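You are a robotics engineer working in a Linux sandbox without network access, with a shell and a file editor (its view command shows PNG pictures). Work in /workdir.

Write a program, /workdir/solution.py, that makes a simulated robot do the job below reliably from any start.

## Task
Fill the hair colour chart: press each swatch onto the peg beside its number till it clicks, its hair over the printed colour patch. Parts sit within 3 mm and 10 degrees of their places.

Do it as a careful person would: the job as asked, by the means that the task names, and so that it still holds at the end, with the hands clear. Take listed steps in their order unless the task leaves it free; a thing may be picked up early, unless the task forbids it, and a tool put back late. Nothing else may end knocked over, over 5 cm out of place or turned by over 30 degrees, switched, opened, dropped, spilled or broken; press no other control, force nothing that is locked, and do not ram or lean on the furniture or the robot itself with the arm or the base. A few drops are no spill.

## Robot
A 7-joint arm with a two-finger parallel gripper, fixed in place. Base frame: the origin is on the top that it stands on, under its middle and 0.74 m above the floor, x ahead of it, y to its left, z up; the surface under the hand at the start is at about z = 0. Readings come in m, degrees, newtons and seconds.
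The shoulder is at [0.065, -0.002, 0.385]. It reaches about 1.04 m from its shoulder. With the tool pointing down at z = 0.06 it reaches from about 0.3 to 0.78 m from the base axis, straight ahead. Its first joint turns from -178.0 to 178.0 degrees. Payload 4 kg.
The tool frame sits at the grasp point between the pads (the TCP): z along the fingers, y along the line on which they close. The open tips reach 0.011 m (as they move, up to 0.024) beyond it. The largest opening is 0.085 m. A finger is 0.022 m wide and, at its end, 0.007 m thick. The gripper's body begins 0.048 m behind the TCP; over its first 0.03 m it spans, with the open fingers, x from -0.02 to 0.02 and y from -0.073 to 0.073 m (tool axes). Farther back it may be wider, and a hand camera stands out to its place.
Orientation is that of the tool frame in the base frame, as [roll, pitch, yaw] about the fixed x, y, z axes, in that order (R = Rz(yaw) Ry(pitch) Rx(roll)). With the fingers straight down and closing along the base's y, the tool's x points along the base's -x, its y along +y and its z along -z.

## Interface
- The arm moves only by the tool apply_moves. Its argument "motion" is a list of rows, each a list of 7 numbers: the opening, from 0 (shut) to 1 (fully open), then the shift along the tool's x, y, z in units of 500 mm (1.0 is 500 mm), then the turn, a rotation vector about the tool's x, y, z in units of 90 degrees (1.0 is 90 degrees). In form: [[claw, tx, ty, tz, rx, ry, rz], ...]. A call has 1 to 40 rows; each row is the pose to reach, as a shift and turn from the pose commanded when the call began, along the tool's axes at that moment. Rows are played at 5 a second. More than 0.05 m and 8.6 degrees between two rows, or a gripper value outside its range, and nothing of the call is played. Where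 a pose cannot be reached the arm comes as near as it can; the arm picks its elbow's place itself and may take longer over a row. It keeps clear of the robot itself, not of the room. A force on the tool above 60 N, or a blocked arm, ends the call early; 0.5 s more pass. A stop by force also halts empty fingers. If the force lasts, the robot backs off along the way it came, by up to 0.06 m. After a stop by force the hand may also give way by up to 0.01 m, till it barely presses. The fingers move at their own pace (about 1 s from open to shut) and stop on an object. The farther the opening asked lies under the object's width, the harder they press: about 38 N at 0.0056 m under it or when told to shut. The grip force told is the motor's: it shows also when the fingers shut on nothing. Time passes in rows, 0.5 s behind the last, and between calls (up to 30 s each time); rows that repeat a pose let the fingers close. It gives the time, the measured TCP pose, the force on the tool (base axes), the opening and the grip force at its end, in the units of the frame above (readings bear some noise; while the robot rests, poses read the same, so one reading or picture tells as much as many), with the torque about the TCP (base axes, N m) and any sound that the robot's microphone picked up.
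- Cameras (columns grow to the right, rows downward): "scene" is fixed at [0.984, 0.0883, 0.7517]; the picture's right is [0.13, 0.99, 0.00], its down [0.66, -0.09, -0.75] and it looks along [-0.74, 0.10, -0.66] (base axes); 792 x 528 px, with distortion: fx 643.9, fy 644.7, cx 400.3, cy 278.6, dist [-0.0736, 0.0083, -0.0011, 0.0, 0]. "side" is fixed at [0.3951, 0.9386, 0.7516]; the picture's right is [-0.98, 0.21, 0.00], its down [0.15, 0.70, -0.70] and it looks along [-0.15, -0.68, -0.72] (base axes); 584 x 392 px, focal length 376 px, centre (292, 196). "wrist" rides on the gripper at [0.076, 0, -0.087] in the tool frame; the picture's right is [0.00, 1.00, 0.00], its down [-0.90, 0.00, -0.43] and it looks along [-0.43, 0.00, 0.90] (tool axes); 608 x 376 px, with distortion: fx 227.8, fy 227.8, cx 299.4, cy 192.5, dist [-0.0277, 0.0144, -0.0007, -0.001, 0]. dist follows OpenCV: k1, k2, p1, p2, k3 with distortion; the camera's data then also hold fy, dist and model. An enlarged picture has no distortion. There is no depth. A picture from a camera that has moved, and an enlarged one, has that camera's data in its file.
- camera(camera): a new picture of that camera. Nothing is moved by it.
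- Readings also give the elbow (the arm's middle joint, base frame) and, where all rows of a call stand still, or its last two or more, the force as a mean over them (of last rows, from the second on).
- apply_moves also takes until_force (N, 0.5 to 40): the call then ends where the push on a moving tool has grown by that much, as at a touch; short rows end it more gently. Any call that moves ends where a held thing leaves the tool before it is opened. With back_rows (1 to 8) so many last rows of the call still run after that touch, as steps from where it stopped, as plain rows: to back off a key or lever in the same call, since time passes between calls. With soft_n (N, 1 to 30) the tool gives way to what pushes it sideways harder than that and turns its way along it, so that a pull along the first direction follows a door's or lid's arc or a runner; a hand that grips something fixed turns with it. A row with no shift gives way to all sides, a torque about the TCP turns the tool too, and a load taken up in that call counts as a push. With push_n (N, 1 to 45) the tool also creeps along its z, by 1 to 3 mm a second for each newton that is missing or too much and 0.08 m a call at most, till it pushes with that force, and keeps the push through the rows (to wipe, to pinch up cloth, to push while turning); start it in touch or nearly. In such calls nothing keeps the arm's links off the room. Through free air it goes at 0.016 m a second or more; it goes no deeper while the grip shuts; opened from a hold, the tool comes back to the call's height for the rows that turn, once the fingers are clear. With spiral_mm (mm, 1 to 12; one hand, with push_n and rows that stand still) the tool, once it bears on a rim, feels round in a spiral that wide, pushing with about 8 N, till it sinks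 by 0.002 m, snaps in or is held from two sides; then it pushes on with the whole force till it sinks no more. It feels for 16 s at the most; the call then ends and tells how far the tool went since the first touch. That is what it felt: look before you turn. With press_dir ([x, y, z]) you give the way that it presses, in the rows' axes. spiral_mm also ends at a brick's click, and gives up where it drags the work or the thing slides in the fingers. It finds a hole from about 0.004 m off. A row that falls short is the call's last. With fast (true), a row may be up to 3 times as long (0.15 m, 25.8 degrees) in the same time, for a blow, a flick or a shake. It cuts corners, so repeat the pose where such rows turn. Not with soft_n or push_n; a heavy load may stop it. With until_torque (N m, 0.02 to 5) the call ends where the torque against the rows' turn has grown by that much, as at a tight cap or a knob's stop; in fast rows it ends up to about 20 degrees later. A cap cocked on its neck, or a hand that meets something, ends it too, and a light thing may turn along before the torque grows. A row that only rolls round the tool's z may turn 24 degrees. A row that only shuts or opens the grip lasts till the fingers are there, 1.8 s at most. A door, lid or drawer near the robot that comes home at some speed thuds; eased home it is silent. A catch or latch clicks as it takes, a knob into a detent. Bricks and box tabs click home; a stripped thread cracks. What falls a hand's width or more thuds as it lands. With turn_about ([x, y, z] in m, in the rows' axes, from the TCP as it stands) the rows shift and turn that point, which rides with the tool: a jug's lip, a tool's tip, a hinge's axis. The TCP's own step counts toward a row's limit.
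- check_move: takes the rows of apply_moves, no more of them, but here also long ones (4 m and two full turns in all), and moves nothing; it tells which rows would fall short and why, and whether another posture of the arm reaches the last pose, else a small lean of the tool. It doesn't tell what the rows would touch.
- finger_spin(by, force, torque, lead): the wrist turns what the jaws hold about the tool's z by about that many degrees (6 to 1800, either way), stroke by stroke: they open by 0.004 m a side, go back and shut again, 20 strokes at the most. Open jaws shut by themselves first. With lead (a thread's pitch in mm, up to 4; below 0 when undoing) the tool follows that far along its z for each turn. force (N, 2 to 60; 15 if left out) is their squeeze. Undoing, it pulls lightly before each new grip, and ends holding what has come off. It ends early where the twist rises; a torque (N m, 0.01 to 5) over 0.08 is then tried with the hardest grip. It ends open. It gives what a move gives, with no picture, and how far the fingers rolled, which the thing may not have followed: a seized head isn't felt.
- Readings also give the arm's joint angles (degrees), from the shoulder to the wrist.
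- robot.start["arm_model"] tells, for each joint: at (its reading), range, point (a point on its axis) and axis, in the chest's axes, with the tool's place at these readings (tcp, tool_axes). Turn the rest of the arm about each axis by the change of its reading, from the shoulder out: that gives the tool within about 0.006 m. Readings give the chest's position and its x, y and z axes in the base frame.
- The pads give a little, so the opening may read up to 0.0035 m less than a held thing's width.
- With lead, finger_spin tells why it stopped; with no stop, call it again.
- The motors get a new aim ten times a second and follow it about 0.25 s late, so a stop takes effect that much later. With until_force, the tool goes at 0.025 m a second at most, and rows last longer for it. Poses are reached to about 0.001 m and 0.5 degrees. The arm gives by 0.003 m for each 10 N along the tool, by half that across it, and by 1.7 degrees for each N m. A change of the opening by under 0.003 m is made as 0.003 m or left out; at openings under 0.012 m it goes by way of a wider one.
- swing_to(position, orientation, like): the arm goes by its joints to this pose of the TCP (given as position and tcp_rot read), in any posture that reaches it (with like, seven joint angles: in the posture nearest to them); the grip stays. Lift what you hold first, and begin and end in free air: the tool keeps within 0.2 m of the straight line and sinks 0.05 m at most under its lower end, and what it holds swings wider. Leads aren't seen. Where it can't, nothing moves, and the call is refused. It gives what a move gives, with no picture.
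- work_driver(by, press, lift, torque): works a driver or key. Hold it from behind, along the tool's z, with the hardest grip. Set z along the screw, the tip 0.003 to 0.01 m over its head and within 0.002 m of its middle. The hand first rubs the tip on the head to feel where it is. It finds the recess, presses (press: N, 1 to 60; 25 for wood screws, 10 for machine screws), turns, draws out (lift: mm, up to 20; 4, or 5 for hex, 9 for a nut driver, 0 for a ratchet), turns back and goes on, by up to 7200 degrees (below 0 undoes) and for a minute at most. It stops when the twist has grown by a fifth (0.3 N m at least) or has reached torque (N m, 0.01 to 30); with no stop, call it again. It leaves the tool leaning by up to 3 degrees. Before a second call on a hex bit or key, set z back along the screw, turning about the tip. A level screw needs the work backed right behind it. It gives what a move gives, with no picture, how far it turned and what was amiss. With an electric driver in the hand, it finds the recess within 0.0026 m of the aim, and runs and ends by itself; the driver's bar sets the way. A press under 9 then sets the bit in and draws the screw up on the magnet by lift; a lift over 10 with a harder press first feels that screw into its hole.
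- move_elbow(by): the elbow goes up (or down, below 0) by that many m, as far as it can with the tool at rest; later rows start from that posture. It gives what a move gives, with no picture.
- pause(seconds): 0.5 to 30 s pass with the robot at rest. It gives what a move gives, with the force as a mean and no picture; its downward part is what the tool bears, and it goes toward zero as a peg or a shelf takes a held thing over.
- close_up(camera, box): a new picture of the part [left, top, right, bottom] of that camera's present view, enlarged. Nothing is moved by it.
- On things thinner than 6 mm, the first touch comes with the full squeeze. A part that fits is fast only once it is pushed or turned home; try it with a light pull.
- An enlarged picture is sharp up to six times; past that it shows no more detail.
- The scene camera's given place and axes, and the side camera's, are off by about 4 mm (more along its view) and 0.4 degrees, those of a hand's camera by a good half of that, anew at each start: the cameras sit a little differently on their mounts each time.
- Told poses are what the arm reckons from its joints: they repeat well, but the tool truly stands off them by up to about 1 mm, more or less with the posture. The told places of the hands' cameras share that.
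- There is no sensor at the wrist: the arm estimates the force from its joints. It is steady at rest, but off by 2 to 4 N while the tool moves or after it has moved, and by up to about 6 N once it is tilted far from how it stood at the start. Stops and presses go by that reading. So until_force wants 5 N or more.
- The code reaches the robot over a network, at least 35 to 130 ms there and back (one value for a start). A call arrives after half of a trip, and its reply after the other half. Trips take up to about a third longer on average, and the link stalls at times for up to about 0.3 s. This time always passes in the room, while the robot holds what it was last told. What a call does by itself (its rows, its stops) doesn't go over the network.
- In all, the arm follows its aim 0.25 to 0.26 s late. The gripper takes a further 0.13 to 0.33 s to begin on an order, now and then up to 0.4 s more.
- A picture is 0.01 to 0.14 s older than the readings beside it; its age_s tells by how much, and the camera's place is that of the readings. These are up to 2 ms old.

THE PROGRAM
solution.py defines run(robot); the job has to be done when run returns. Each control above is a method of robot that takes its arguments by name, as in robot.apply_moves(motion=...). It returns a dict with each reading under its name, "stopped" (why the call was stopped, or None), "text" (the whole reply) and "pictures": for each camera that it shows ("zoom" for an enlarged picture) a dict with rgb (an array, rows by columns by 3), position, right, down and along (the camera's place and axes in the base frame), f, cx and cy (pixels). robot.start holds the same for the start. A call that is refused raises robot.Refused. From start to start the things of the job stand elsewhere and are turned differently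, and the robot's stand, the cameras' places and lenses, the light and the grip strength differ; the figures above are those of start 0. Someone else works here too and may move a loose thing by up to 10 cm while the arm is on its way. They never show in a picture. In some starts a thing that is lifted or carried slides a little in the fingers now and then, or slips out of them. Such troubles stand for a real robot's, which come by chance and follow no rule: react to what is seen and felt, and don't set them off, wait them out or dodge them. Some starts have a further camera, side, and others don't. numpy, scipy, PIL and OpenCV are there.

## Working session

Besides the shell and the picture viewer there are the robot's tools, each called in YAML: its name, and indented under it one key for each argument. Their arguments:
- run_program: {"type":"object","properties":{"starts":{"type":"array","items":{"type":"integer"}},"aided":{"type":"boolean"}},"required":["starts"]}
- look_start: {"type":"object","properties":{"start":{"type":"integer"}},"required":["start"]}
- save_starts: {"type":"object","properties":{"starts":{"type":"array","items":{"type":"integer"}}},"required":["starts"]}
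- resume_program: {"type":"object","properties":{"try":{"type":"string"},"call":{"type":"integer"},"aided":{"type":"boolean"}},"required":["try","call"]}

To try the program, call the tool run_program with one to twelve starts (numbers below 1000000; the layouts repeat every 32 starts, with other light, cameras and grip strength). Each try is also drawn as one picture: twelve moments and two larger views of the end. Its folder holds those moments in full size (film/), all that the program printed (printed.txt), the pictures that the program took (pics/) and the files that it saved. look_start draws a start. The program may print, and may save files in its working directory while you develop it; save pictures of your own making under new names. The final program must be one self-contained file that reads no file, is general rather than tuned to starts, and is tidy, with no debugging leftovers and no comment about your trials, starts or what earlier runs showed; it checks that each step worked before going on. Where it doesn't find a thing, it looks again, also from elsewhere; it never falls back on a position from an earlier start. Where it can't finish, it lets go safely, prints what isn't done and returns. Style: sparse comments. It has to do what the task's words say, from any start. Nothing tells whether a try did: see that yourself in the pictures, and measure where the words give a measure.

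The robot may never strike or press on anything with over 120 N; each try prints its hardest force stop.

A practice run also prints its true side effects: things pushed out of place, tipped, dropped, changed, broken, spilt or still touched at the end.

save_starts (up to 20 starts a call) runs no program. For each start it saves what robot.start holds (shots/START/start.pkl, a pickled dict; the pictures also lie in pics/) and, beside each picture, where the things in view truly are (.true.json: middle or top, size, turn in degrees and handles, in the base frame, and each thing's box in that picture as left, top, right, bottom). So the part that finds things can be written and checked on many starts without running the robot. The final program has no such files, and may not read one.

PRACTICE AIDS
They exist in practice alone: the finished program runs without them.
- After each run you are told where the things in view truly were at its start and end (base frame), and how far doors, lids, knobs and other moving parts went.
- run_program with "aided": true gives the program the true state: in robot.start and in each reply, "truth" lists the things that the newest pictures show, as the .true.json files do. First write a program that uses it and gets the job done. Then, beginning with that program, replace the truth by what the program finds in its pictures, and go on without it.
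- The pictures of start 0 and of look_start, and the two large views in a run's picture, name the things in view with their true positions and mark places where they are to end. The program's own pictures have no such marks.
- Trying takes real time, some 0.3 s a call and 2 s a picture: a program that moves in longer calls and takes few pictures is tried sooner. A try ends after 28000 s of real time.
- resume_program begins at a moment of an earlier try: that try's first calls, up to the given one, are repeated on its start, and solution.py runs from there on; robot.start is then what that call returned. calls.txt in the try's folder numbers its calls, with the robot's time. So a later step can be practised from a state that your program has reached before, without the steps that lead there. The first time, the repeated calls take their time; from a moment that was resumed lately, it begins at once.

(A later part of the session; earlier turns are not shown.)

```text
                                                                                                                                                                                                                                                                                                                                                                                                                                                                                                                                                                                                                                                                                                                                                                                                                                                                                                                                                                                                                                                                                                                                                                                                                                                                                                                                                                                                                                                                         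                                                                                                                                                                                                                                                                                                                                                                                                                                                                                                                                                                                                                                                                                                                                                                                                                                                                                                                                                                                                                                                                              
SUMMARY t 476.0 snaps 15 peak 42 left [] []

start 43: the program ran to its end; ended at 1482 s after 1129 calls; force stops 0; side effects: none; picture: runs/011_start43/film.png
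truly, at the start (base frame, m): black hair swatch middle [0.407, -0.072, 0.016], turned -34.0 degrees; chestnut hair swatch middle [0.46, 0.042, 0.012], turned -61.0 degrees; ash hair swatch middle [0.452, 0.574, 0.013], turned 155.0 degrees; golden hair swatch middle [0.457, 0.119, 0.012], turned -109.0 degrees; blonde hair swatch middle [0.386, 0.679, 0.016], turned 93.0 degrees; cherry hair swatch middle [0.439, 0.516, 0.015], turned 104.0 degrees; copper hair swatch middle [0.247, 0.56, 0.017], turned 56.0 degrees; honey hair swatch middle [0.296, 0.055, 0.016], turned 95.0 degrees; slate hair swatch middle [0.312, -0.043, 0.016], turned -41.0 degrees; silver hair swatch middle [0.324, 0.625, 0.016], turned 158.0 degrees; rose hair swatch middle [0.234, -0.075, 0.012], turned -156.0 degrees; violet hair swatch middle [0.296, 0.109, 0.016], turned 88.0 degrees; navy hair swatch middle [0.386, 0.623, 0.016], turned 95.0 degrees; lagoon hair swatch middle [0.386, -0.001, 0.016], turned 95.0 degrees; moss hair swatch middle [0.296, 0.679, 0.016], turned 95.0 degrees; staff t-shirt middle [0.494, -0.239, 0.05], its own corners (two of the hem, then the upper outer ends) [[0.451, -0.338, 0.006], [0.469, -0.306, 0.005], [0.534, -0.336, 0.035], [0.519, -0.335, 0.008]], the middle of its top edge [0.516, -0.18, 0.082], 12% lying open
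truly, at the end (base frame, m): black hair swatch middle [0.292, 0.178, 0.03], turned 90.0 degrees; chestnut hair swatch middle [0.292, 0.237, 0.03], turned 90.0 degrees; ash hair swatch middle [0.292, 0.298, 0.03], turned 90.0 degrees; golden hair swatch middle [0.292, 0.358, 0.03], turned 90.0 degrees; blonde hair swatch middle [0.292, 0.418, 0.03], turned 91.0 degrees; cherry hair swatch middle [0.35, 0.177, 0.03], turned 90.0 degrees; copper hair swatch middle [0.35, 0.237, 0.03], turned 90.0 degrees; honey hair swatch middle [0.35, 0.297, 0.03], turned 90.0 degrees; slate hair swatch middle [0.35, 0.357, 0.03], turned 90.0 degrees; silver hair swatch middle [0.35, 0.417, 0.03], turned 90.0 degrees; rose hair swatch middle [0.408, 0.177, 0.03], turned 90.0 degrees; violet hair swatch middle [0.408, 0.237, 0.03], turned 90.0 degrees; navy hair swatch middle [0.412, 0.51, 0.013], turned -82.0 degrees; lagoon hair swatch middle [0.408, 0.357, 0.03], turned 90.0 degrees; moss hair swatch middle [0.408, 0.417, 0.03], turned 90.0 degrees; hair colour chart middle [0.346, 0.31, 0.019], turned 90.0 degrees
                                                                                                                                                                                                                                                                                                                                                                                                                                                                                                                                                                                                                                                                                                                                                                                                                                                                                                                                                                                                                                                                                                                                                                                                                                                                                                                             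                                                                                                                                                                                                                                                                                                                                                                                                                                                                                                                                                                                                                                                                                                                                                                                                                                                                                                                                                                                      
SUMMARY t 1481.8 snaps 14 peak 47 left ['63'] ['1 laid', '63@433: stopped in row 10: the held thing left the tool; the command', '63@595: it was not found', '63@933: it was not found', '63@1088: it was not found', '63@1245: it was not found', '63@1475: it was not found']

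start 46: the program ran to its end; ended at 442 s after 367 calls; force stops 0; side effects: none; picture: runs/011_start46/film.png
truly, at the start (base frame, m): black hair swatch middle [0.459, -0.085, 0.011], turned 153.0 degrees; chestnut hair swatch middle [0.392, 0.053, 0.016], turned -20.0 degrees; ash hair swatch middle [0.386, 0.564, 0.016], turned 85.0 degrees; golden hair swatch middle [0.386, 0.111, 0.016], turned 95.0 degrees; blonde hair swatch middle [0.393, 0.698, 0.016], turned 121.0 degrees; cherry hair swatch middle [0.386, 0.511, 0.016], turned 94.0 degrees; copper hair swatch middle [0.253, 0.548, 0.016], turned -11.0 degrees; honey hair swatch middle [0.249, 0.051, 0.016], turned 23.0 degrees; slate hair swatch middle [0.296, -0.002, 0.016], turned 89.0 degrees; silver hair swatch middle [0.296, 0.62, 0.016], turned 82.0 degrees; rose hair swatch middle [0.276, -0.052, 0.016], turned 71.0 degrees; violet hair swatch middle [0.296, 0.109, 0.016], turned 88.0 degrees; navy hair swatch middle [0.374, 0.628, 0.016], turned -86.0 degrees; lagoon hair swatch middle [0.388, -0.009, 0.016], turned -107.0 degrees; moss hair swatch middle [0.232, 0.679, 0.013], turned -64.0 degrees
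truly, at the end (base frame, m): black hair swatch middle [0.46, -0.085, 0.011], turned 153.0 degrees; chestnut hair swatch middle [0.292, 0.238, 0.03], turned 90.0 degrees; ash hair swatch middle [0.292, 0.298, 0.03], turned 90.0 degrees; golden hair swatch middle [0.292, 0.358, 0.03], turned 91.0 degrees; blonde hair swatch middle [0.292, 0.418, 0.03], turned 92.0 degrees; cherry hair swatch middle [0.35, 0.178, 0.03], turned 90.0 degrees; copper hair swatch middle [0.35, 0.237, 0.03], turned 90.0 degrees; honey hair swatch middle [0.35, 0.298, 0.03], turned 90.0 degrees; slate hair swatch middle [0.35, 0.358, 0.03], turned 90.0 degrees; silver hair swatch middle [0.35, 0.418, 0.03], turned 90.0 degrees; rose hair swatch middle [0.408, 0.178, 0.03], turned 91.0 degrees; violet hair swatch middle [0.408, 0.237, 0.03], turned 90.0 degrees; navy hair swatch middle [0.408, 0.297, 0.03], turned 90.0 degrees; lagoon hair swatch middle [0.408, 0.357, 0.03], turned 90.0 degrees; moss hair swatch middle [0.408, 0.417, 0.03], turned 90.0 degrees; hair colour chart middle [0.346, 0.311, 0.019], turned 90.0 degrees
                                                                                                                                                                                                                                                                                                                                                                                                                                                                                                                                                                                                                                                                                                                                                                                                                                                                                                                                                                                                                                                                                                                                                                                                                                                                                                                           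                                                                                                                                                                                                                                                                                                                                                                                                                                                                                                                                                                                                                                                                                                                                                                                                                                                                                                                                                                             
SUMMARY t 441.8 snaps 14 peak 47 left ['1'] ['1@46: the hand has no room round it', '1@46: the hand has no room round it', '1@435: the hand has no room round it', '1@435: the hand has no room round it', '1@435: the hand has no room round it', '1@435: the hand has no room round it']

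start 49: the program ran to its end; ended at 438 s after 368 calls; force stops 0; side effects: none; picture: runs/011_start49/film.png
truly, at the start (base frame, m): black hair swatch middle [0.388, -0.185, 0.016], turned 110.0 degrees; chestnut hair swatch middle [0.391, -0.031, 0.016], turned 14.0 degrees; ash hair swatch middle [0.375, 0.444, 0.016], turned 68.0 degrees; golden hair swatch middle [0.487, 0.074, 0.008], turned 26.0 degrees; blonde hair swatch middle [0.336, 0.579, 0.016], turned 93.0 degrees; cherry hair swatch middle [0.313, 0.409, 0.016], turned 5.0 degrees; copper hair swatch middle [0.189, 0.444, 0.013], turned 59.0 degrees; honey hair swatch middle [0.246, -0.045, 0.016], turned 95.0 degrees; slate hair swatch middle [0.246, -0.102, 0.016], turned 89.0 degrees; silver hair swatch middle [0.246, 0.52, 0.016], turned 82.0 degrees; rose hair swatch middle [0.246, -0.156, 0.016], turned 98.0 degrees; violet hair swatch middle [0.246, 0.009, 0.016], turned 88.0 degrees; navy hair swatch middle [0.336, 0.523, 0.016], turned 95.0 degrees; lagoon hair swatch middle [0.336, -0.101, 0.016], turned 95.0 degrees; moss hair swatch middle [0.246, 0.58, 0.016], turned 95.0 degrees; hair colour chart middle [0.295, 0.21, 0.019], turned 90.0 degrees
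truly, at the end (base frame, m): black hair swatch middle [0.388, -0.184, 0.016], turned 110.0 degrees; chestnut hair swatch middle [0.242, 0.137, 0.03], turned 90.0 degrees; ash hair swatch middle [0.242, 0.197, 0.03], turned 90.0 degrees; golden hair swatch middle [0.242, 0.257, 0.03], turned 90.0 degrees; blonde hair swatch middle [0.242, 0.317, 0.03], turned 90.0 degrees; cherry hair swatch middle [0.3, 0.077, 0.03], turned 90.0 degrees; copper hair swatch middle [0.3, 0.137, 0.03], turned 90.0 degrees; honey hair swatch middle [0.3, 0.197, 0.03], turned 90.0 degrees; slate hair swatch middle [0.3, 0.257, 0.03], turned 90.0 degrees; silver hair swatch middle [0.3, 0.317, 0.03], turned 90.0 degrees; rose hair swatch middle [0.358, 0.077, 0.03], turned 90.0 degrees; violet hair swatch middle [0.358, 0.137, 0.03], turned 90.0 degrees; navy hair swatch middle [0.358, 0.197, 0.03], turned 90.0 degrees; lagoon hair swatch middle [0.358, 0.257, 0.03], turned 90.0 degrees; moss hair swatch middle [0.358, 0.317, 0.03], turned 90.0 degrees; hair colour chart middle [0.295, 0.21, 0.019], turned 90.0 degrees
                                                                                                                                                                                                                                                                                                                                                                                                                                                                                                                                                                                                                                                                                                                                                                                                                                                                                                                                                                                                                                                                                                                                                                                                                                                                                                                                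                                                                                                                                                                                                                                                                                                                                                                                                                                                                                                                                                                                                                                                                                                                                                                                                                                                                                                
SUMMARY t 438.1 snaps 14 peak 44 left ['1'] ['1@76: the hand has no room round it', '1@76: the hand has no room round it', '71@379: stopped in row 9: the held thing left the tool; the commande', '1@431: the hand has no room round it', '1@431: the hand has no room round it', '1@431: the hand has no room round it', '1@431: the hand has no room round it']

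start 50: the program ran to its end; ended at 469 s after 401 calls; force stops 0; side effects: none; picture: runs/011_start50/film.png
truly, at the start (base frame, m): black hair swatch middle [0.386, -0.157, 0.016], turned 93.0 degrees; chestnut hair swatch middle [0.386, -0.046, 0.016], turned 90.0 degrees; ash hair swatch middle [0.348, 0.461, 0.016], turned 96.0 degrees; golden hair swatch middle [0.449, -0.005, 0.014], turned -144.0 degrees; blonde hair swatch middle [0.452, 0.585, 0.013], turned 156.0 degrees; cherry hair swatch middle [0.423, 0.409, 0.016], turned 99.0 degrees; copper hair swatch middle [0.236, 0.441, 0.012], turned -13.0 degrees; honey hair swatch middle [0.296, -0.045, 0.016], turned 95.0 degrees; slate hair swatch middle [0.266, -0.099, 0.016], turned -17.0 degrees; silver hair swatch middle [0.31, 0.521, 0.016], turned 85.0 degrees; rose hair swatch middle [0.287, -0.18, 0.016], turned 175.0 degrees; violet hair swatch middle [0.296, 0.009, 0.016], turned 88.0 degrees; navy hair swatch middle [0.386, 0.523, 0.016], turned 95.0 degrees; lagoon hair swatch middle [0.386, -0.101, 0.016], turned 95.0 degrees; moss hair swatch middle [0.269, 0.578, 0.016], turned -50.0 degrees; hair colour chart middle [0.345, 0.21, 0.019], turned 90.0 degrees
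truly, at the end (base frame, m): black hair swatch middle [0.292, 0.077, 0.03], turned 90.0 degrees; chestnut hair swatch middle [0.292, 0.137, 0.03], turned 90.0 degrees; ash hair swatch middle [0.292, 0.197, 0.03], turned 90.0 degrees; golden hair swatch middle [0.292, 0.257, 0.03], turned 91.0 degrees; blonde hair swatch middle [0.292, 0.317, 0.03], turned 91.0 degrees; cherry hair swatch middle [0.35, 0.077, 0.03], turned 90.0 degrees; copper hair swatch middle [0.35, 0.137, 0.03], turned 91.0 degrees; honey hair swatch middle [0.35, 0.197, 0.03], turned 90.0 degrees; slate hair swatch middle [0.35, 0.257, 0.03], turned 90.0 degrees; silver hair swatch middle [0.35, 0.317, 0.03], turned 90.0 degrees; rose hair swatch middle [0.408, 0.077, 0.03], turned 90.0 degrees; violet hair swatch middle [0.408, 0.137, 0.03], turned 90.0 degrees; navy hair swatch middle [0.408, 0.197, 0.03], turned 89.0 degrees; lagoon hair swatch middle [0.408, 0.257, 0.03], turned 90.0 degrees; moss hair swatch middle [0.408, 0.317, 0.03], turned 90.0 degrees; hair colour chart middle [0.346, 0.21, 0.019], turned 90.0 degrees
                                                                                                                                                                                                                                                                                                                                                                                                                                                                                                                                                                                                                                                                                                                                                                                                                                                                                                                                                                                                                                                                                                                                                                                                                                                                                                                              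                                                                                                                                                                                                                                                                                                                                                                                                                                                                                                                                                                                                                                                                                                                                                                                                                                                                                                                                                                                                                                                                                                                                                                                   
SUMMARY t 469.3 snaps 15 peak 44 left [] ['48@299: it is no longer where it was']

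start 57: the program ran to its end; ended at 510 s after 421 calls; force stops 0; side effects: none; picture: runs/011_start57/film.png
truly, at the start (base frame, m): black hair swatch middle [0.374, -0.074, 0.016], turned 162.0 degrees; chestnut hair swatch middle [0.459, 0.059, 0.012], turned 149.0 degrees; ash hair swatch middle [0.308, 0.534, 0.016], turned -27.0 degrees; golden hair swatch middle [0.386, 0.111, 0.016], turned 95.0 degrees; blonde hair swatch middle [0.443, 0.684, 0.015], turned 112.0 degrees; cherry hair swatch middle [0.386, 0.511, 0.016], turned 94.0 degrees; copper hair swatch middle [0.197, 0.587, 0.008], turned -91.0 degrees; honey hair swatch middle [0.238, 0.058, 0.014], turned -74.0 degrees; slate hair swatch middle [0.272, 0.007, 0.016], turned 77.0 degrees; silver hair swatch middle [0.296, 0.62, 0.016], turned 82.0 degrees; rose hair swatch middle [0.266, -0.054, 0.016], turned 67.0 degrees; violet hair swatch middle [0.296, 0.109, 0.016], turned 88.0 degrees; navy hair swatch middle [0.386, 0.623, 0.016], turned 95.0 degrees; lagoon hair swatch middle [0.347, 0.013, 0.016], turned 95.0 degrees; moss hair swatch middle [0.233, 0.683, 0.011], turned 168.0 degrees; hair colour chart middle [0.345, 0.31, 0.019], turned 90.0 degrees
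truly, at the end (base frame, m): black hair swatch middle [0.292, 0.178, 0.03], turned 90.0 degrees; chestnut hair swatch middle [0.292, 0.238, 0.03], turned 90.0 degrees; ash hair swatch middle [0.292, 0.298, 0.03], turned 90.0 degrees; golden hair swatch middle [0.292, 0.358, 0.03], turned 90.0 degrees; blonde hair swatch middle [0.292, 0.418, 0.03], turned 90.0 degrees; cherry hair swatch middle [0.35, 0.178, 0.03], turned 90.0 degrees; copper hair swatch middle [0.35, 0.238, 0.03], turned 90.0 degrees; honey hair swatch middle [0.35, 0.298, 0.03], turned 91.0 degrees; slate hair swatch middle [0.35, 0.358, 0.03], turned 90.0 degrees; silver hair swatch middle [0.35, 0.418, 0.03], turned 90.0 degrees; rose hair swatch middle [0.408, 0.178, 0.03], turned 90.0 degrees; violet hair swatch middle [0.408, 0.238, 0.03], turned 90.0 degrees; navy hair swatch middle [0.408, 0.298, 0.03], turned 90.0 degrees; lagoon hair swatch middle [0.408, 0.358, 0.03], turned 90.0 degrees; moss hair swatch middle [0.408, 0.418, 0.03], turned 90.0 degrees; hair colour chart middle [0.346, 0.311, 0.019], turned 90.0 degrees
                                                                                                                                                                                                                                                                                                                                                                                                                                                                                                                                                                                                                                                                                                                                                                                                                                                                                                                                                                                                                                                                                                                                                                                                                                                                                                                             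                                                                                                                                                                                                                                                                                                                                                                                                                                                                                                                                                                                                                                                                                                                                                                                                                                                                                                                                                                                                                                                                                                                           
SUMMARY t 509.7 snaps 15 peak 46 left [] ['8@145: it is no longer where it was', '39@274: its label does not show in the hand', '39 laid']

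start 60: the program ran to its end; ended at 492 s after 391 calls; force stops 0; side effects: none; picture: runs/011_start60/film.png
truly, at the start (base frame, m): black hair swatch middle [0.401, -0.076, 0.016], turned 144.0 degrees; chestnut hair swatch middle [0.386, 0.054, 0.016], turned 90.0 degrees; ash hair swatch middle [0.456, 0.585, 0.013], turned 88.0 degrees; golden hair swatch middle [0.464, 0.096, 0.012], turned -63.0 degrees; blonde hair swatch middle [0.419, 0.684, 0.016], turned -32.0 degrees; cherry hair swatch middle [0.386, 0.511, 0.016], turned 94.0 degrees; copper hair swatch middle [0.316, 0.557, 0.016], turned -107.0 degrees; honey hair swatch middle [0.311, 0.051, 0.016], turned 18.0 degrees; slate hair swatch middle [0.296, -0.002, 0.016], turned 89.0 degrees; silver hair swatch middle [0.23, 0.616, 0.011], turned -160.0 degrees; rose hair swatch middle [0.322, -0.068, 0.016], turned -17.0 degrees; violet hair swatch middle [0.296, 0.109, 0.016], turned 88.0 degrees; navy hair swatch middle [0.386, 0.623, 0.016], turned 95.0 degrees; lagoon hair swatch middle [0.445, 0.0, 0.015], turned 127.0 degrees; moss hair swatch middle [0.302, 0.659, 0.016], turned -45.0 degrees; hair colour chart middle [0.345, 0.31, 0.019], turned 90.0 degrees
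truly, at the end (base frame, m): black hair swatch middle [0.292, 0.178, 0.03], turned 90.0 degrees; chestnut hair swatch middle [0.292, 0.238, 0.03], turned 90.0 degrees; ash hair swatch middle [0.292, 0.297, 0.03], turned 89.0 degrees; golden hair swatch middle [0.292, 0.358, 0.03], turned 90.0 degrees; blonde hair swatch middle [0.292, 0.418, 0.03], turned 90.0 degrees; cherry hair swatch middle [0.35, 0.178, 0.03], turned 90.0 degrees; copper hair swatch middle [0.35, 0.238, 0.03], turned 90.0 degrees; honey hair swatch middle [0.35, 0.298, 0.03], turned 90.0 degrees; slate hair swatch middle [0.35, 0.358, 0.03], turned 90.0 degrees; silver hair swatch middle [0.35, 0.418, 0.03], turned 91.0 degrees; rose hair swatch middle [0.408, 0.178, 0.03], turned 90.0 degrees; violet hair swatch middle [0.408, 0.238, 0.03], turned 90.0 degrees; navy hair swatch middle [0.408, 0.298, 0.03], turned 90.0 degrees; lagoon hair swatch middle [0.408, 0.358, 0.03], turned 90.0 degrees; moss hair swatch middle [0.408, 0.418, 0.03], turned 90.0 degrees; hair colour chart middle [0.346, 0.311, 0.019], turned 90.0 degrees
                                                                                                                                                                                                                                                                                                                                                                                                                                                                                                                                                                                                                                                                                                                                                                                                                                                                                                                                                                                                                                                                                                                                                                                                                                                                                                                             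                                                                                                                                                                                                                                                                                                                                                                                                                                                                                                                                                                                                                                                                                                                                                                                                                                                                                                                                                                                                                                                                                                                                                                                                                          
SUMMARY t 491.8 snaps 15 peak 46 left [] []

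start 34: the program ran to its end; ended at 1121 s after 1014 calls; force stops 0; side effects: none; picture: runs/011_start34/film.png
truly, at the start (base frame, m): black hair swatch middle [0.386, -0.157, 0.016], turned 93.0 degrees; chestnut hair swatch middle [0.386, -0.046, 0.016], turned 90.0 degrees; ash hair swatch middle [0.386, 0.464, 0.016], turned 85.0 degrees; golden hair swatch middle [0.461, 0.005, 0.012], turned 52.0 degrees; blonde hair swatch middle [0.386, 0.579, 0.016], turned 93.0 degrees; cherry hair swatch middle [0.386, 0.411, 0.016], turned 94.0 degrees; copper hair swatch middle [0.296, 0.467, 0.016], turned 93.0 degrees; honey hair swatch middle [0.314, -0.056, 0.016], turned -89.0 degrees; slate hair swatch middle [0.238, -0.119, 0.014], turned 30.0 degrees; silver hair swatch middle [0.296, 0.52, 0.016], turned 82.0 degrees; rose hair swatch middle [0.279, -0.187, 0.016], turned 64.0 degrees; violet hair swatch middle [0.296, 0.009, 0.016], turned 88.0 degrees; navy hair swatch middle [0.386, 0.523, 0.016], turned 95.0 degrees; lagoon hair swatch middle [0.386, -0.101, 0.016], turned 95.0 degrees; moss hair swatch middle [0.231, 0.536, 0.011], turned -18.0 degrees; hair colour chart middle [0.345, 0.21, 0.019], turned 90.0 degrees
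truly, at the end (base frame, m): black hair swatch middle [0.292, 0.077, 0.03], turned 90.0 degrees; chestnut hair swatch middle [0.292, 0.137, 0.03], turned 90.0 degrees; ash hair swatch middle [0.292, 0.197, 0.03], turned 90.0 degrees; golden hair swatch middle [0.292, 0.257, 0.03], turned 91.0 degrees; blonde hair swatch middle [0.292, 0.317, 0.03], turned 90.0 degrees; cherry hair swatch middle [0.35, 0.077, 0.03], turned 90.0 degrees; copper hair swatch middle [0.35, 0.137, 0.03], turned 90.0 degrees; honey hair swatch middle [0.35, 0.197, 0.03], turned 90.0 degrees; slate hair swatch middle [0.35, 0.257, 0.03], turned 90.0 degrees; silver hair swatch middle [0.35, 0.317, 0.03], turned 90.0 degrees; rose hair swatch middle [0.408, 0.077, 0.03], turned 90.0 degrees; violet hair swatch middle [0.408, 0.137, 0.03], turned 90.0 degrees; navy hair swatch middle [0.408, 0.197, 0.03], turned 90.0 degrees; lagoon hair swatch middle [0.408, 0.257, 0.03], turned 90.0 degrees; moss hair swatch middle [0.168, 0.389, 0.008], turned 30.0 degrees; hair colour chart middle [0.345, 0.21, 0.019], turned 90.0 degrees
                                                                                                                                                                                                                                                                                                                                                                                                                                                                                                                                                                                                                                                                                                                                                                                                                                                                                                                                                                                                                                                                                                                                                                                                                                                                                                                             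                                                                                                                                                                                                                                                                                                                                                                                                                                                                                                  
SUMMARY t 1120.6 snaps 14 peak 46 left ['75'] ['1@59: the hand has no room round it', '52 laid', '52@378: the arm fell short', '52 laid', '75 laid', '75 laid', '75 laid', '75 laid', '75 laid', '75 laid', '75@616: no grasp suits its peg', '75 laid', '75 laid', '75 laid', '75 laid', '75 laid', '75 laid', '75@715: no grasp suits its peg', '75 laid', '75 laid', '75 laid', '75 laid', '75 laid', '75 laid', '75@815: no grasp suits its peg', '75 laid', '75 laid', '75 laid', '75 laid', '75 laid', '75 laid', '75@914: no grasp suits its peg', '75 laid', '75 laid', '75 laid', '75 laid', '75 laid', '75 laid', '75@1013: no grasp suits its peg', '75 laid', '75 laid', '75 laid', '75 laid', '75 laid', '75 laid', '75@1113: no grasp suits its peg']
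```

```bash
cd /workdir; ls; ls runs | tail -20; wc -l dev/p*.py
```

```text
dev
pics
runs
shots
solution.py
start0
v
006_start23
006_start4
006_start8
007_start19
007_start4
008_start0
009_start0
010_start0
011_start19
011_start34
011_start4
011_start42
011_start43
011_start46
011_start49
011_start50
011_start52
011_start55
011_start57
011_start60
  151 dev/p1_base.py
  148 dev/p2_view.py
  180 dev/p3_arm.py
  117 dev/p4_chart.py
  153 dev/p5_label.py
  103 dev/p6_room.py
  487 dev/p7_job.py
   11 dev/pk.py
 1350 total
```

```bash
cd /workdir; cat dev/p1_base.py dev/p2_view.py dev/p3_arm.py
```

```text
"""Fills a hair colour chart: reads the numbers, then clicks each swatch onto its peg.

Chart and swatches share one kind of frame: x runs down the print (the way the hair
points), y to the print's right and z out of it. Poses are 4 x 4 matrices, in metres.
"""
import itertools
import re

import cv2
import numpy as np
from scipy import ndimage
from scipy.spatial.transform import Rotation

MM = 0.001
UP = np.array([0.0, 0.0, 1.0])

CHART_HALF = np.array([95, 160]) * MM
CHART_THICK = 14 * MM
MAT_THICK = 8 * MM
PEGS = np.array([[-69 + 58 * r, -133 + 60 * c, 0] for r in range(3) for c in range(5)]) * MM
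PEG_HEIGHT = 8 * MM
PATCH_AT, PATCH_HALF = np.array([25, 0]) * MM, np.array([13, 9]) * MM
NUMBER_AT = np.array([0.95, 28.55]) * MM

HEAD = np.array([18, 24, 16]) * MM

JAW_SPAN = 85 * MM
TIP = 23 * MM
FINGER_HALF = 11 * MM
RELEASE = 33 * MM
HOVER = 55 * MM
TOUCH = 7
GIVE = np.array([0.15, 0.15, 0.33]) * MM  # of the arm for each newton, in the tool's axes

# The typeface at its size on a swatch: outlines of x,y points in 0.05 mm, holes after '|'.
FIGURES = {
    '0': '-110,-8 -101,-42 -80,-62 -49,-74 8,-78 52,-73 85,-58 104,-35 109,-1 100,32 77,52 58,60 '
         '31,66 -14,68 -60,61 -88,47 -105,25 | -78,-10 -76,7 -67,17 -50,24 -23,28 46,25 70,15 '
         '77,-2 75,-18 67,-27 49,-33 29,-37 -25,-37 -51,-34 -69,-27',
    '1': '-109,-11 -74,-65 -43,-65 -74,-13 76,-13 76,-67 108,-67 108,79 76,79 76,29 -109,29',
    '2': '-102,-43 -92,-57 -76,-70 -51,-77 -48,-37 -66,-30 -73,-23 -77,-12 -77,4 -69,20 -44,26 '
         '-20,13 25,-39 53,-66 77,-79 105,-79 105,69 72,69 72,-31 54,-21 7,36 -14,54 -36,64 '
         '-59,64 -77,60 -96,45 -107,19 -109,-14',
    '3': '-112,-12 -106,-37 -96,-57 -77,-72 -54,-79 -51,-40 -72,-31 -80,-14 -79,3 -70,18 -52,24 '
         '-33,20 -21,3 -19,-27 12,-27 12,1 19,18 32,28 57,28 72,16 77,-5 74,-22 62,-36 45,-41 '
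         '49,-83 77,-73 95,-56 106,-30 108,2 104,27 96,45 85,57 67,67 40,71 18,63 3,46 -5,20 '
         '-14,42 -25,55 -41,63 -64,64 -87,56 -101,41 -109,18',
    '4': '-109,5 30,-86 61,-86 61,12 106,12 106,51 61,51 61,80 32,80 32,51 -109,51 | -70,12 '
         '32,12 32,-54 24,-48',
    '5': '-109,-65 12,-73 12,-35 -1,-14 -1,6 4,18 14,28 39,34 64,26 76,7 76,-12 72,-27 50,-40 '
         '53,-80 76,-72 95,-56 106,-29 109,5 100,37 85,58 63,70 33,75 3,70 -20,54 -33,29 -36,-1 '
         '-23,-32 -79,-29 -79,62 -109,62',
    '6': '-109,-3 -106,-22 -98,-41 -73,-64 -36,-75 10,-79 55,-72 85,-58 104,-32 109,2 102,32 '
         '86,55 61,67 29,71 -3,61 -19,48 -28,32 -31,3 -26,-17 -9,-40 -49,-34 -64,-26 -77,-13 '
         '-77,9 -68,20 -55,26 -61,64 -84,54 -99,41 -106,23 | -1,-12 -1,4 4,17 21,28 56,28 71,16 '
         '76,4 76,-9 71,-20 61,-29 40,-36 24,-36 8,-29',
    '7': '-108,70 -108,-76 -75,-76 -75,32 -13,-9 22,-27 65,-41 106,-45 106,-2 66,2 31,11 -15,32 '
         '-76,69',
    '8': '-109,-14 -105,-35 -97,-51 -87,-64 -72,-72 -51,-75 -30,-70 -14,-56 -6,-36 3,-59 16,-72 '
         '34,-79 59,-79 83,-70 100,-50 108,-18 107,18 101,37 92,52 80,62 62,70 32,71 15,63 2,50 '
         '-6,28 -16,48 -30,61 -55,67 -80,61 -98,45 -107,19 | 7,-12 10,14 24,27 41,29 64,27 80,13 '
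         '81,-15 74,-28 61,-37 28,-37 14,-27 | -81,-17 -81,7 -71,20 -58,24 -41,24 -28,19 -20,8 '
         '-19,-16 -31,-29 -46,-34 -59,-33 -71,-28',
    '9': '-112,-10 -105,-42 -88,-64 -64,-76 -33,-80 -5,-73 9,-65 25,-45 30,-25 30,-9 25,9 7,31 '
         '46,25 63,16 73,3 75,-10 73,-21 66,-30 52,-38 58,-75 82,-65 96,-51 104,-33 107,-2 97,31 '
         '71,55 32,67 -18,70 -61,63 -90,48 -107,24 | -79,-12 -79,1 -73,14 -54,25 -26,27 -11,20 '
         '-3,10 1,-2 0,-14 -6,-27 -25,-37 -47,-38 -61,-35 -74,-25',
}
FIGURE_PITCH = 8.6 * MM
CHART_TYPE_SCALE = {1: 1.8, 2: 1.41}

# Each label is set a little differently: extra height and width (%), and shift to the right (mm).
LABEL_SETTING = {
    '1': (0.2, -0.6, -0.17), '4': (0.7, 1.5, 0.09), '7': (1.4, 2.3, 0.02),
    '8': (0.0, -0.2, 0.07), '10': (-1.2, 1.9, -0.10), '26': (0.0, -0.3, 0.01),
    '34': (-0.5, -0.2, 0.02), '39': (0.0, -0.2, 0.01), '45': (0.0, -0.1, -0.01),
    '48': (-0.1, -0.6, 0.02), '52': (-0.6, 0.1, -0.02), '57': (0.0, 0.9, -0.04),
    '63': (0.0, -0.3, 0.01), '71': (0.3, 1.2, -0.06), '75': (0.1, 0.7, -0.04),
}


# ---------------------------------------------------------------- geometry

def pose(at=(0, 0, 0), turn=(0, 0, 0)):
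    T = np.eye(4)
    T[:3, :3] = cv2.Rodrigues(np.radians(np.asarray(turn, float)))[0]
    T[:3, 3] = at
    return T


def turn_of(T):
    return Rotation.from_matrix(T[:3, :3]).as_rotvec(degrees=True)


def inverse(T):
    return np.linalg.inv(T)


def carry(T, points):
    return np.asarray(points) @ T[:3, :3].T + T[:3, 3]


def raised(T, by):
    return pose([0, 0, by]) @ T


def unit(v):
    return v / (np.linalg.norm(v, axis=-1, keepdims=True) + 1e-12)


def wrap(degrees):
    return (degrees + 180) % 360 - 180


def turn_between(a, b):
    axis = np.cross(a, b)
    return unit(axis) * np.degrees(np.arctan2(np.linalg.norm(axis), np.dot(a, b)))


def angle(a, b):
    return np.degrees(np.arccos(np.clip(np.dot(a, b), -1, 1)))


def gap(A, B):
    """Distance and angle between two poses."""
    return np.linalg.norm(A[:3, 3] - B[:3, 3]), np.linalg.norm(turn_of(inverse(A) @ B))


def alike(A, B, distance, turn):
    return all(np.less(gap(A, B), (distance, turn)))


def flat(xy, z=0.0):
    xy = np.asarray(xy, float)
    return np.concatenate([xy, np.full(xy.shape[:-1] + (1,), z)], -1)


def lattice(*axes):
    return np.stack(np.meshgrid(*axes, indexing='ij'), -1)


def block(low, high, step):
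    """Points all over the faces of a box; the arguments are in mm."""
    points = lattice(*(np.linspace(a, b, int(np.ceil((b - a) / step)) + 1)
                       for a, b in zip(low, high)))
    return points[((points == low) | (points == high)).any(-1)] * MM


DOWN = pose(turn=[0, 180, 0])


# ---------------------------------------------------------------- pictures

class View:
    def __init__(self, picture, mount=np.eye(4)):
        axes = np.array([picture[k] for k in ('right', 'down', 'along')]).T
        self.told = pose(picture['position'], turn_of(axes))
        self.T = self.told @ mount
        self.f = np.array([picture['f'], picture.get('fy', picture['f'])])
        self.centre = np.array([picture['cx'], picture['cy']]) - 0.5
        self.dist = np.array(picture.get('dist', np.zeros(5)), float)
        self.rgb = np.asarray(picture['rgb'], np.float32)
        self.white = self.rgb.min(2)
        self.size = np.array(self.white.shape[::-1])

    def pixels(self, local):
        depth = np.maximum(local[..., 2], 1e-6)
        x, y = np.clip(local[..., 0] / depth, -2, 2), np.clip(local[..., 1] / depth, -2, 2)
        if self.dist.any():
            k1, k2, p1, p2, k3 = self.dist
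            r = np.minimum(x * x + y * y, 3)
            g = 1 + r * (k1 + r * (k2 + r * k3))
            x, y = (x * g + 2 * p1 * x * y + p2 * (r + 2 * x * x),
                    y * g + 2 * p2 * x * y + p1 * (r + 2 * y * y))
        return np.stack([x, y], -1) * self.f + self.centre

    def project(self, points):
        return self.pixels(carry(inverse(self.T), points))

    def rays(self, pixels):
        """Directions in the camera's frame, with a depth of one."""
        xy = ((np.asarray(pixels, float) - self.centre) / self.f).reshape(-1, 1, 2)
        return flat(cv2.undistortPoints(xy, np.eye(3), self.dist)[:, 0], 1)

    def holds(self, pixels, border=1):
        return ((pixels >= border) & (pixels <= self.size - 1 - border)).all(-1)


def sample(image, pixels):
    grid = pixels.astype(np.float32).reshape(-1, pixels.shape[-2], 2)
    values = cv2.remap(image, grid, None, cv2.INTER_LINEAR)
    return values.reshape(pixels.shape[:-1] + image.shape[2:])


def correlation(a, b):
    return float(unit(np.ravel(a) - np.mean(a)) @ unit(np.ravel(b) - np.mean(b)))


class Print:
    """Dark shapes on a light plane, held as points and outward normals along their outlines."""

    def __init__(self, outlines, spacing, z=0.0):
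        self.outlines = outlines
        points, normals = [], []
        for outline in outlines:
            sides = np.roll(outline, -1, 0) - outline
            ends = np.cumsum(np.linalg.norm(sides, axis=1))
            along = np.arange(spacing / 2, ends[-1], spacing)
            k = np.searchsorted(ends, along)
            points.append(outline[k] + sides[k] - unit(sides[k]) * (ends[k] - along)[:, None])
            normals.append(unit(sides[k])[:, ::-1] * [1, -1])
        self.points, self.normals = flat(np.vstack(points), z), flat(np.vstack(normals))

    def edges(self, view, T, reach):
        """The outline points found in the view, each with its plane of sight (per pixel)."""
        steps = np.linspace(-1, 1, 25) * reach
        at, out = carry(T, self.points), self.normals @ T[:3, :3].T
        pixels = view.pixels(at[:, None] + out[:, None] * steps[:, None])
        light = sample(view.white, pixels)
        slope = ndimage.gaussian_filter1d(light, 1.0, axis=1, order=1, mode='nearest')
        peak = (slope * (1 - 0.5 * (steps / reach) ** 2)).argmax(1)
        near = np.abs(np.arange(len(steps)) - peak[:, None]) <= 6
        rise = (np.maximum(slope, 0) * near).sum(1)
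        weight = np.maximum(slope - 0.5 * slope[np.arange(len(peak)), peak][:, None], 0) * near
        shift = weight @ steps / (weight.sum(1) + 1e-9)
        found = (view.holds(pixels).all(1) & (peak > 1) & (peak < len(steps) - 2)
                 & (rise > np.maximum(12, 0.1 * light.max(1))))
        seen = at + out * shift[:, None]
        planes = unit(np.cross(seen, np.cross(T[:3, 2], out)))
        planes *= (np.sign((planes * out).sum(1)) * view.f[0] / at[:, 2])[:, None]
        return self.points[found], planes[found]


def fit(views, prints, place, spread, reaches):
    """Fits x so that each print, at place(x)[i] in view i's frame, lies on the edges seen.

    spread is how far each number is expected to be off zero. Returns x and, for each view,
    how many outline points lie on an edge.
    """
    spread = np.asarray(spread, float)
    n = len(spread)
    x = np.zeros(n + len(views))
    for reach in reaches:
        edges = [p.edges(v, T, reach) for v, p, T in zip(views, prints, place(x[:n] * spread))]
        owner = np.concatenate([np.full(len(e[0]), i) for i, e in enumerate(edges)])
        per_metre = np.concatenate([np.linalg.norm(e[1], axis=1) for e in edges])
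        slack = np.maximum(0.35, 0.15 * reach * per_metre)
        bleed = 0.5 * np.eye(len(views))[owner]

        def misses(y):
            return np.concatenate([(carry(T, points) * planes).sum(1)
                                   for T, (points, planes) in zip(place(y * spread), edges)])

        for widen in (3, 1.5, 1):
            base = misses(x[:n])
            J = np.column_stack([(misses(x[:n] + 1e-4 * e) - base) / 1e-4 for e in np.eye(n)]
                                + [bleed])
            miss = base + bleed @ x[n:]
            weight = 1 / (1 + (miss / (slack * widen)) ** 2) ** 2
            x -= np.linalg.solve(J.T * weight @ J + np.eye(len(x)), J.T @ (weight * miss) + x)
    hits = np.abs(misses(x[:n]) + bleed @ x[n:]) < np.maximum(0.6, 0.2 * MM * per_metre)
    return x[:n] * spread, np.bincount(owner[hits], minlength=len(views))


def fit_pose(views, prints, T, spread, reaches):
    starts = [inverse(view.T) @ T for view in views]

    def place(x):
        step = pose(x[:3], x[3:])
        return [start @ step for start in starts]

    x, hits = fit(views, prints, place, spread, reaches)
    return T @ pose(x[:3], x[3:]), hits


def rectangle(middle, half):
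    return middle + half * np.array([[-1, -1], [1, -1], [1, 1], [-1, 1]])


def typeset(number):
    outlines = []
    for k, figure in enumerate(number):
        for text in FIGURES[figure].split('|'):
            points = np.array([p.split(',') for p in text.split()], float) * 0.05 * MM
            outlines.append(points + [0, (k - (len(number) - 1) / 2) * FIGURE_PITCH])
    return outlines


def render(outlines, half, step):
    """The ink on a grid round the origin, and the grid's points."""
    count = np.round(np.asarray(half) / step).astype(int)
    canvas = np.zeros(4 * (2 * count + 1), np.uint8)
    corners = [np.round(((o / step + count) * 4 + 1.5)[:, ::-1] * 16).astype(np.int32)
               for o in outlines]
    cv2.fillPoly(canvas, corners, 1, shift=4)
    ink = cv2.resize(canvas.astype(np.float32), None, fx=0.25, fy=0.25, interpolation=cv2.INTER_AREA)
    return ink, flat(lattice(*(np.arange(-n, n + 1) * step for n in count)))


# ---------------------------------------------------------------- the arm

class Setback(Exception):
    pass


FINGER = np.vstack([block((-11, 0, 17), (11, 7, 23), 4), block((-11, 0, -7), (11, 13, 17), 6),
                    block((-14, 5, -18), (14, 19, -7), 8), block((-20, 10, -35), (20, 37, -18), 12)])
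PALM = np.vstack([block((-20, -60, -52), (20, 60, -35), 15), block((-22, -73, -85), (22, 73, -52), 15),
                  block((-54, -43, -142), (43, 43, -78), 20), block((43, -16, -122), (99, 16, -87), 12),
                  block((-47, -47, -172), (80, 47, -142), 20), block((-45, -45, -300), (45, 45, -172), 30)])


def hand_points(opening):
    finger = FINGER + [0, opening / 2, 0]
    return np.vstack([finger, finger * [1, -1, 1], PALM])


class Arm:
    def __init__(self, robot):
        self.robot = robot
        self.clicked = False
        self.note(robot.start)
        self.aim = self.T
        self.opening = min(JAW_SPAN, self.state['width'])
        self.told_camera = inverse(self.T) @ View(robot.start['pictures']['wrist']).told
        self.mount = np.eye(4)

        model = robot.start['arm_model']
        axes = np.array(robot.start['chest axes'])
        joints = np.array(model['point'] + [model['tcp']]) @ axes + robot.start['chest position']
        self.shoulder = np.array([*joints[0, :2], joints[1, 2]])
        self.hand_length = np.linalg.norm(joints[7] - joints[5])
        elbow = np.array(model['axis'][3]) @ axes
        self.far, self.near = (
            np.linalg.norm(carry(pose(joints[3], elbow * (end - model['at'][3])),
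                                 joints[5] - joints[3]) - joints[1])
            for end in model['range'][3])

    def note(self, reply):
        self.state = reply
        self.clicked |= bool(re.search('heard:.*(snap|click)', reply.get('text', '')))
        turn = Rotation.from_euler('xyz', reply['tcp_rot'], degrees=True)
        self.T = pose(reply['position'], turn.as_rotvec(degrees=True))
        return reply

    @property
    def camera(self):
        return self.told_camera @ self.mount

    def wrist(self, T):
        return T[:3, 3] - self.hand_length * T[:3, 2] - self.shoulder

    def polar(self, T):
        """Wrist radius and bearing, tool height, lean (two numbers) and the last joint's twist."""
        wrist = self.wrist(T)
        bearing = np.degrees(np.arctan2(wrist[1], wrist[0]))
        local = pose(turn=[0, 0, -bearing]) @ T
        lean = turn_between(-UP, local[:3, 2])
        level = pose(turn=-lean) @ local
        twist = np.degrees(np.arctan2(level[1, 0], level[0, 0]))
        return np.array([np.hypot(*wrist[:2]), bearing, T[2, 3], *lean[:2], twist])

    def from_polar(self, q):
        radius, bearing, z, lean_x, lean_y, twist = q
        swing = pose(turn=[0, 0, bearing])
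        T = swing @ pose(turn=[lean_x, lean_y, 0]) @ pose(turn=[0, 0, twist + 180]) @ DOWN
        T[:2, 3] = self.shoulder[:2] + radius * swing[:2, 0] + self.hand_length * T[:2, 2]
        T[2, 3] = z
        return T

    def within_reach(self, T):
        x, y, z = self.wrist(T)
        return (np.linalg.norm([x, y, max(z, 0)]) > self.near + 6 * MM
                and np.linalg.norm([x, y, z]) < self.far - 15 * MM and abs(self.polar(T)[5]) < 165)

    def twist(self):
        joints = self.state['joint angles']
        return joints[6] + joints[4] * np.cos(np.radians(joints[5]))

    def route(self, A, B, stride=45 * MM, turn=8.0):
        """Poses, one for each row, that lead round the base and within the last joint's range."""
        a, b = self.polar(A), self.polar(B)
        if abs(a[5]) > 165:
            a[5] = self.twist() + wrap(a[5] - self.twist())
        probes = [self.from_polar(q) for q in np.linspace(a, b, 7)]
        need = 6 * max(max(np.divide(gap(*pair), (stride, turn))) for pair in zip(probes, probes[1:]))
        return [self.from_polar(q) for q in np.linspace(a, b, int(need) + 2)[1:]]

    def rows(self, path):
        rows, last = [], np.zeros(3)
        for T in path:
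            step = inverse(self.aim) @ T
            turn = turn_of(step)
            last = min(turn, turn - 360 * unit(turn), key=lambda t: np.linalg.norm(t - last))
            rows.append([float(v) for v in (self.opening / JAW_SPAN, *step[:3, 3] / 0.5, *last / 90)])
        return rows

    def can_follow(self, path):
        keep = np.unique(np.linspace(0, len(path) - 1, 40).round().astype(int))
        try:
            reply = self.robot.check_move(motion=self.rows([path[k] for k in keep]))
        except self.robot.Refused:
            return False
        return 'fall short' not in reply['text']

    def play(self, path, **options):
        reply = self.note(self.robot.apply_moves(motion=self.rows(path), **options))
        # Rows count from the commanded pose, which the joints' friction hides in the readings.
        miss = inverse(path[-1]) @ self.T
        arrived = not reply['stopped'] and alike(self.T, path[-1], 2 * MM, 1)
        self.aim = path[-1] @ pose(0.4 * miss[:3, 3], 0.4 * turn_of(miss)) if arrived else self.T
        return reply

    def follow(self, path):
        for part in np.array_split(path, len(path) // 22 + 1):
            reply = self.play(part)
            if reply['stopped'] or not alike(self.T, part[-1], 6 * MM, 3):
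                raise Setback(reply['stopped'] or 'the arm fell short')

    def settle(self, T):
        for _ in range(3):
            self.follow(self.route(self.aim, T, 6 * MM, 3) + [T])
            if np.linalg.norm((self.T - T)[:2, 3]) < 0.7 * MM:
                break

    def line(self, shift, stride):
        count = min(36, int(np.linalg.norm(shift) / stride) + 1)
        return [pose(shift * k / count) @ self.aim for k in range(1, count + 1)]

    def feel(self, shift, stride):
        """Shifts the tool; True if that ended at a touch."""
        return bool(self.play(self.line(shift, stride), until_force=TOUCH)['stopped'])

    def press(self, normal, unloaded, forces):
        """Pushes against the normal, harder at each step, until it clicks."""
        axes = self.T[:3, :3]
        for force in forces:
            excess = np.array(self.state['ft_force']) - unloaded - force * normal
            path = self.line(axes @ (GIVE * (excess @ axes)), 2.5 * MM)
            if self.clicked or self.play(path + path[-1:])['stopped']:
                break

    def grip(self, opening):
        self.opening = opening
        return self.play([self.aim])['width']

    def raise_elbow(self):
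        if abs(self.state['joint angles'][2]) > 20:
            self.note(self.robot.move_elbow(by=0.2))
            self.aim = self.T

    def vantages(self, target, heading, distance, pitch=0.0, side=0.0):
        """Poses in reach from which the wrist camera sees the target clear of the fingers."""
        outward = unit(flat((target - self.shoulder)[:2]))
        sight = (pose(turn=[0.7 * side, 0, 0]) @ pose(turn=[0, -8, 0]))[:3, 2]
        tweaks = itertools.product(range(-40, 41, 8), (0, -18, 18))
        for lean, swerve in sorted(tweaks, key=lambda t: abs(t[0]) + abs(t[1]) / 2):
            T = (pose(turn=lean * np.cross(UP, outward)) @ pose(turn=[0, 0, heading + swerve])
                 @ DOWN @ pose(turn=[0, -pitch, 0]) @ pose(turn=[0.3 * side, 0, 0]))
            T[:3, 3] = target - T[:3, :3] @ (self.camera[:3, 3] + distance * sight)
            if self.within_reach(T):
                yield T

    def look(self, target=None, half=None):
        """A wrist picture: the whole one, or one that spans half above and below the target."""
        if target is None:
            picture = self.robot.camera(camera='wrist')['pictures']['wrist']
        else:
            lens = View(self.robot.start['pictures']['wrist'])
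            local = carry(inverse(self.T @ self.camera), target)
            span = lens.size * np.clip(2 * half * lens.f[1] / local[2] / lens.size[1], 1 / 6, 1)
            corner = np.clip(lens.pixels(local) - span / 2, 0, lens.size - span)
            box = [int(round(v)) for v in (*corner, *(corner + span))]
            picture = self.robot.close_up(camera='wrist', box=box)['pictures']['zoom']
        view = View(picture, self.mount)
        self.T = view.told @ inverse(self.told_camera)
        return view
```

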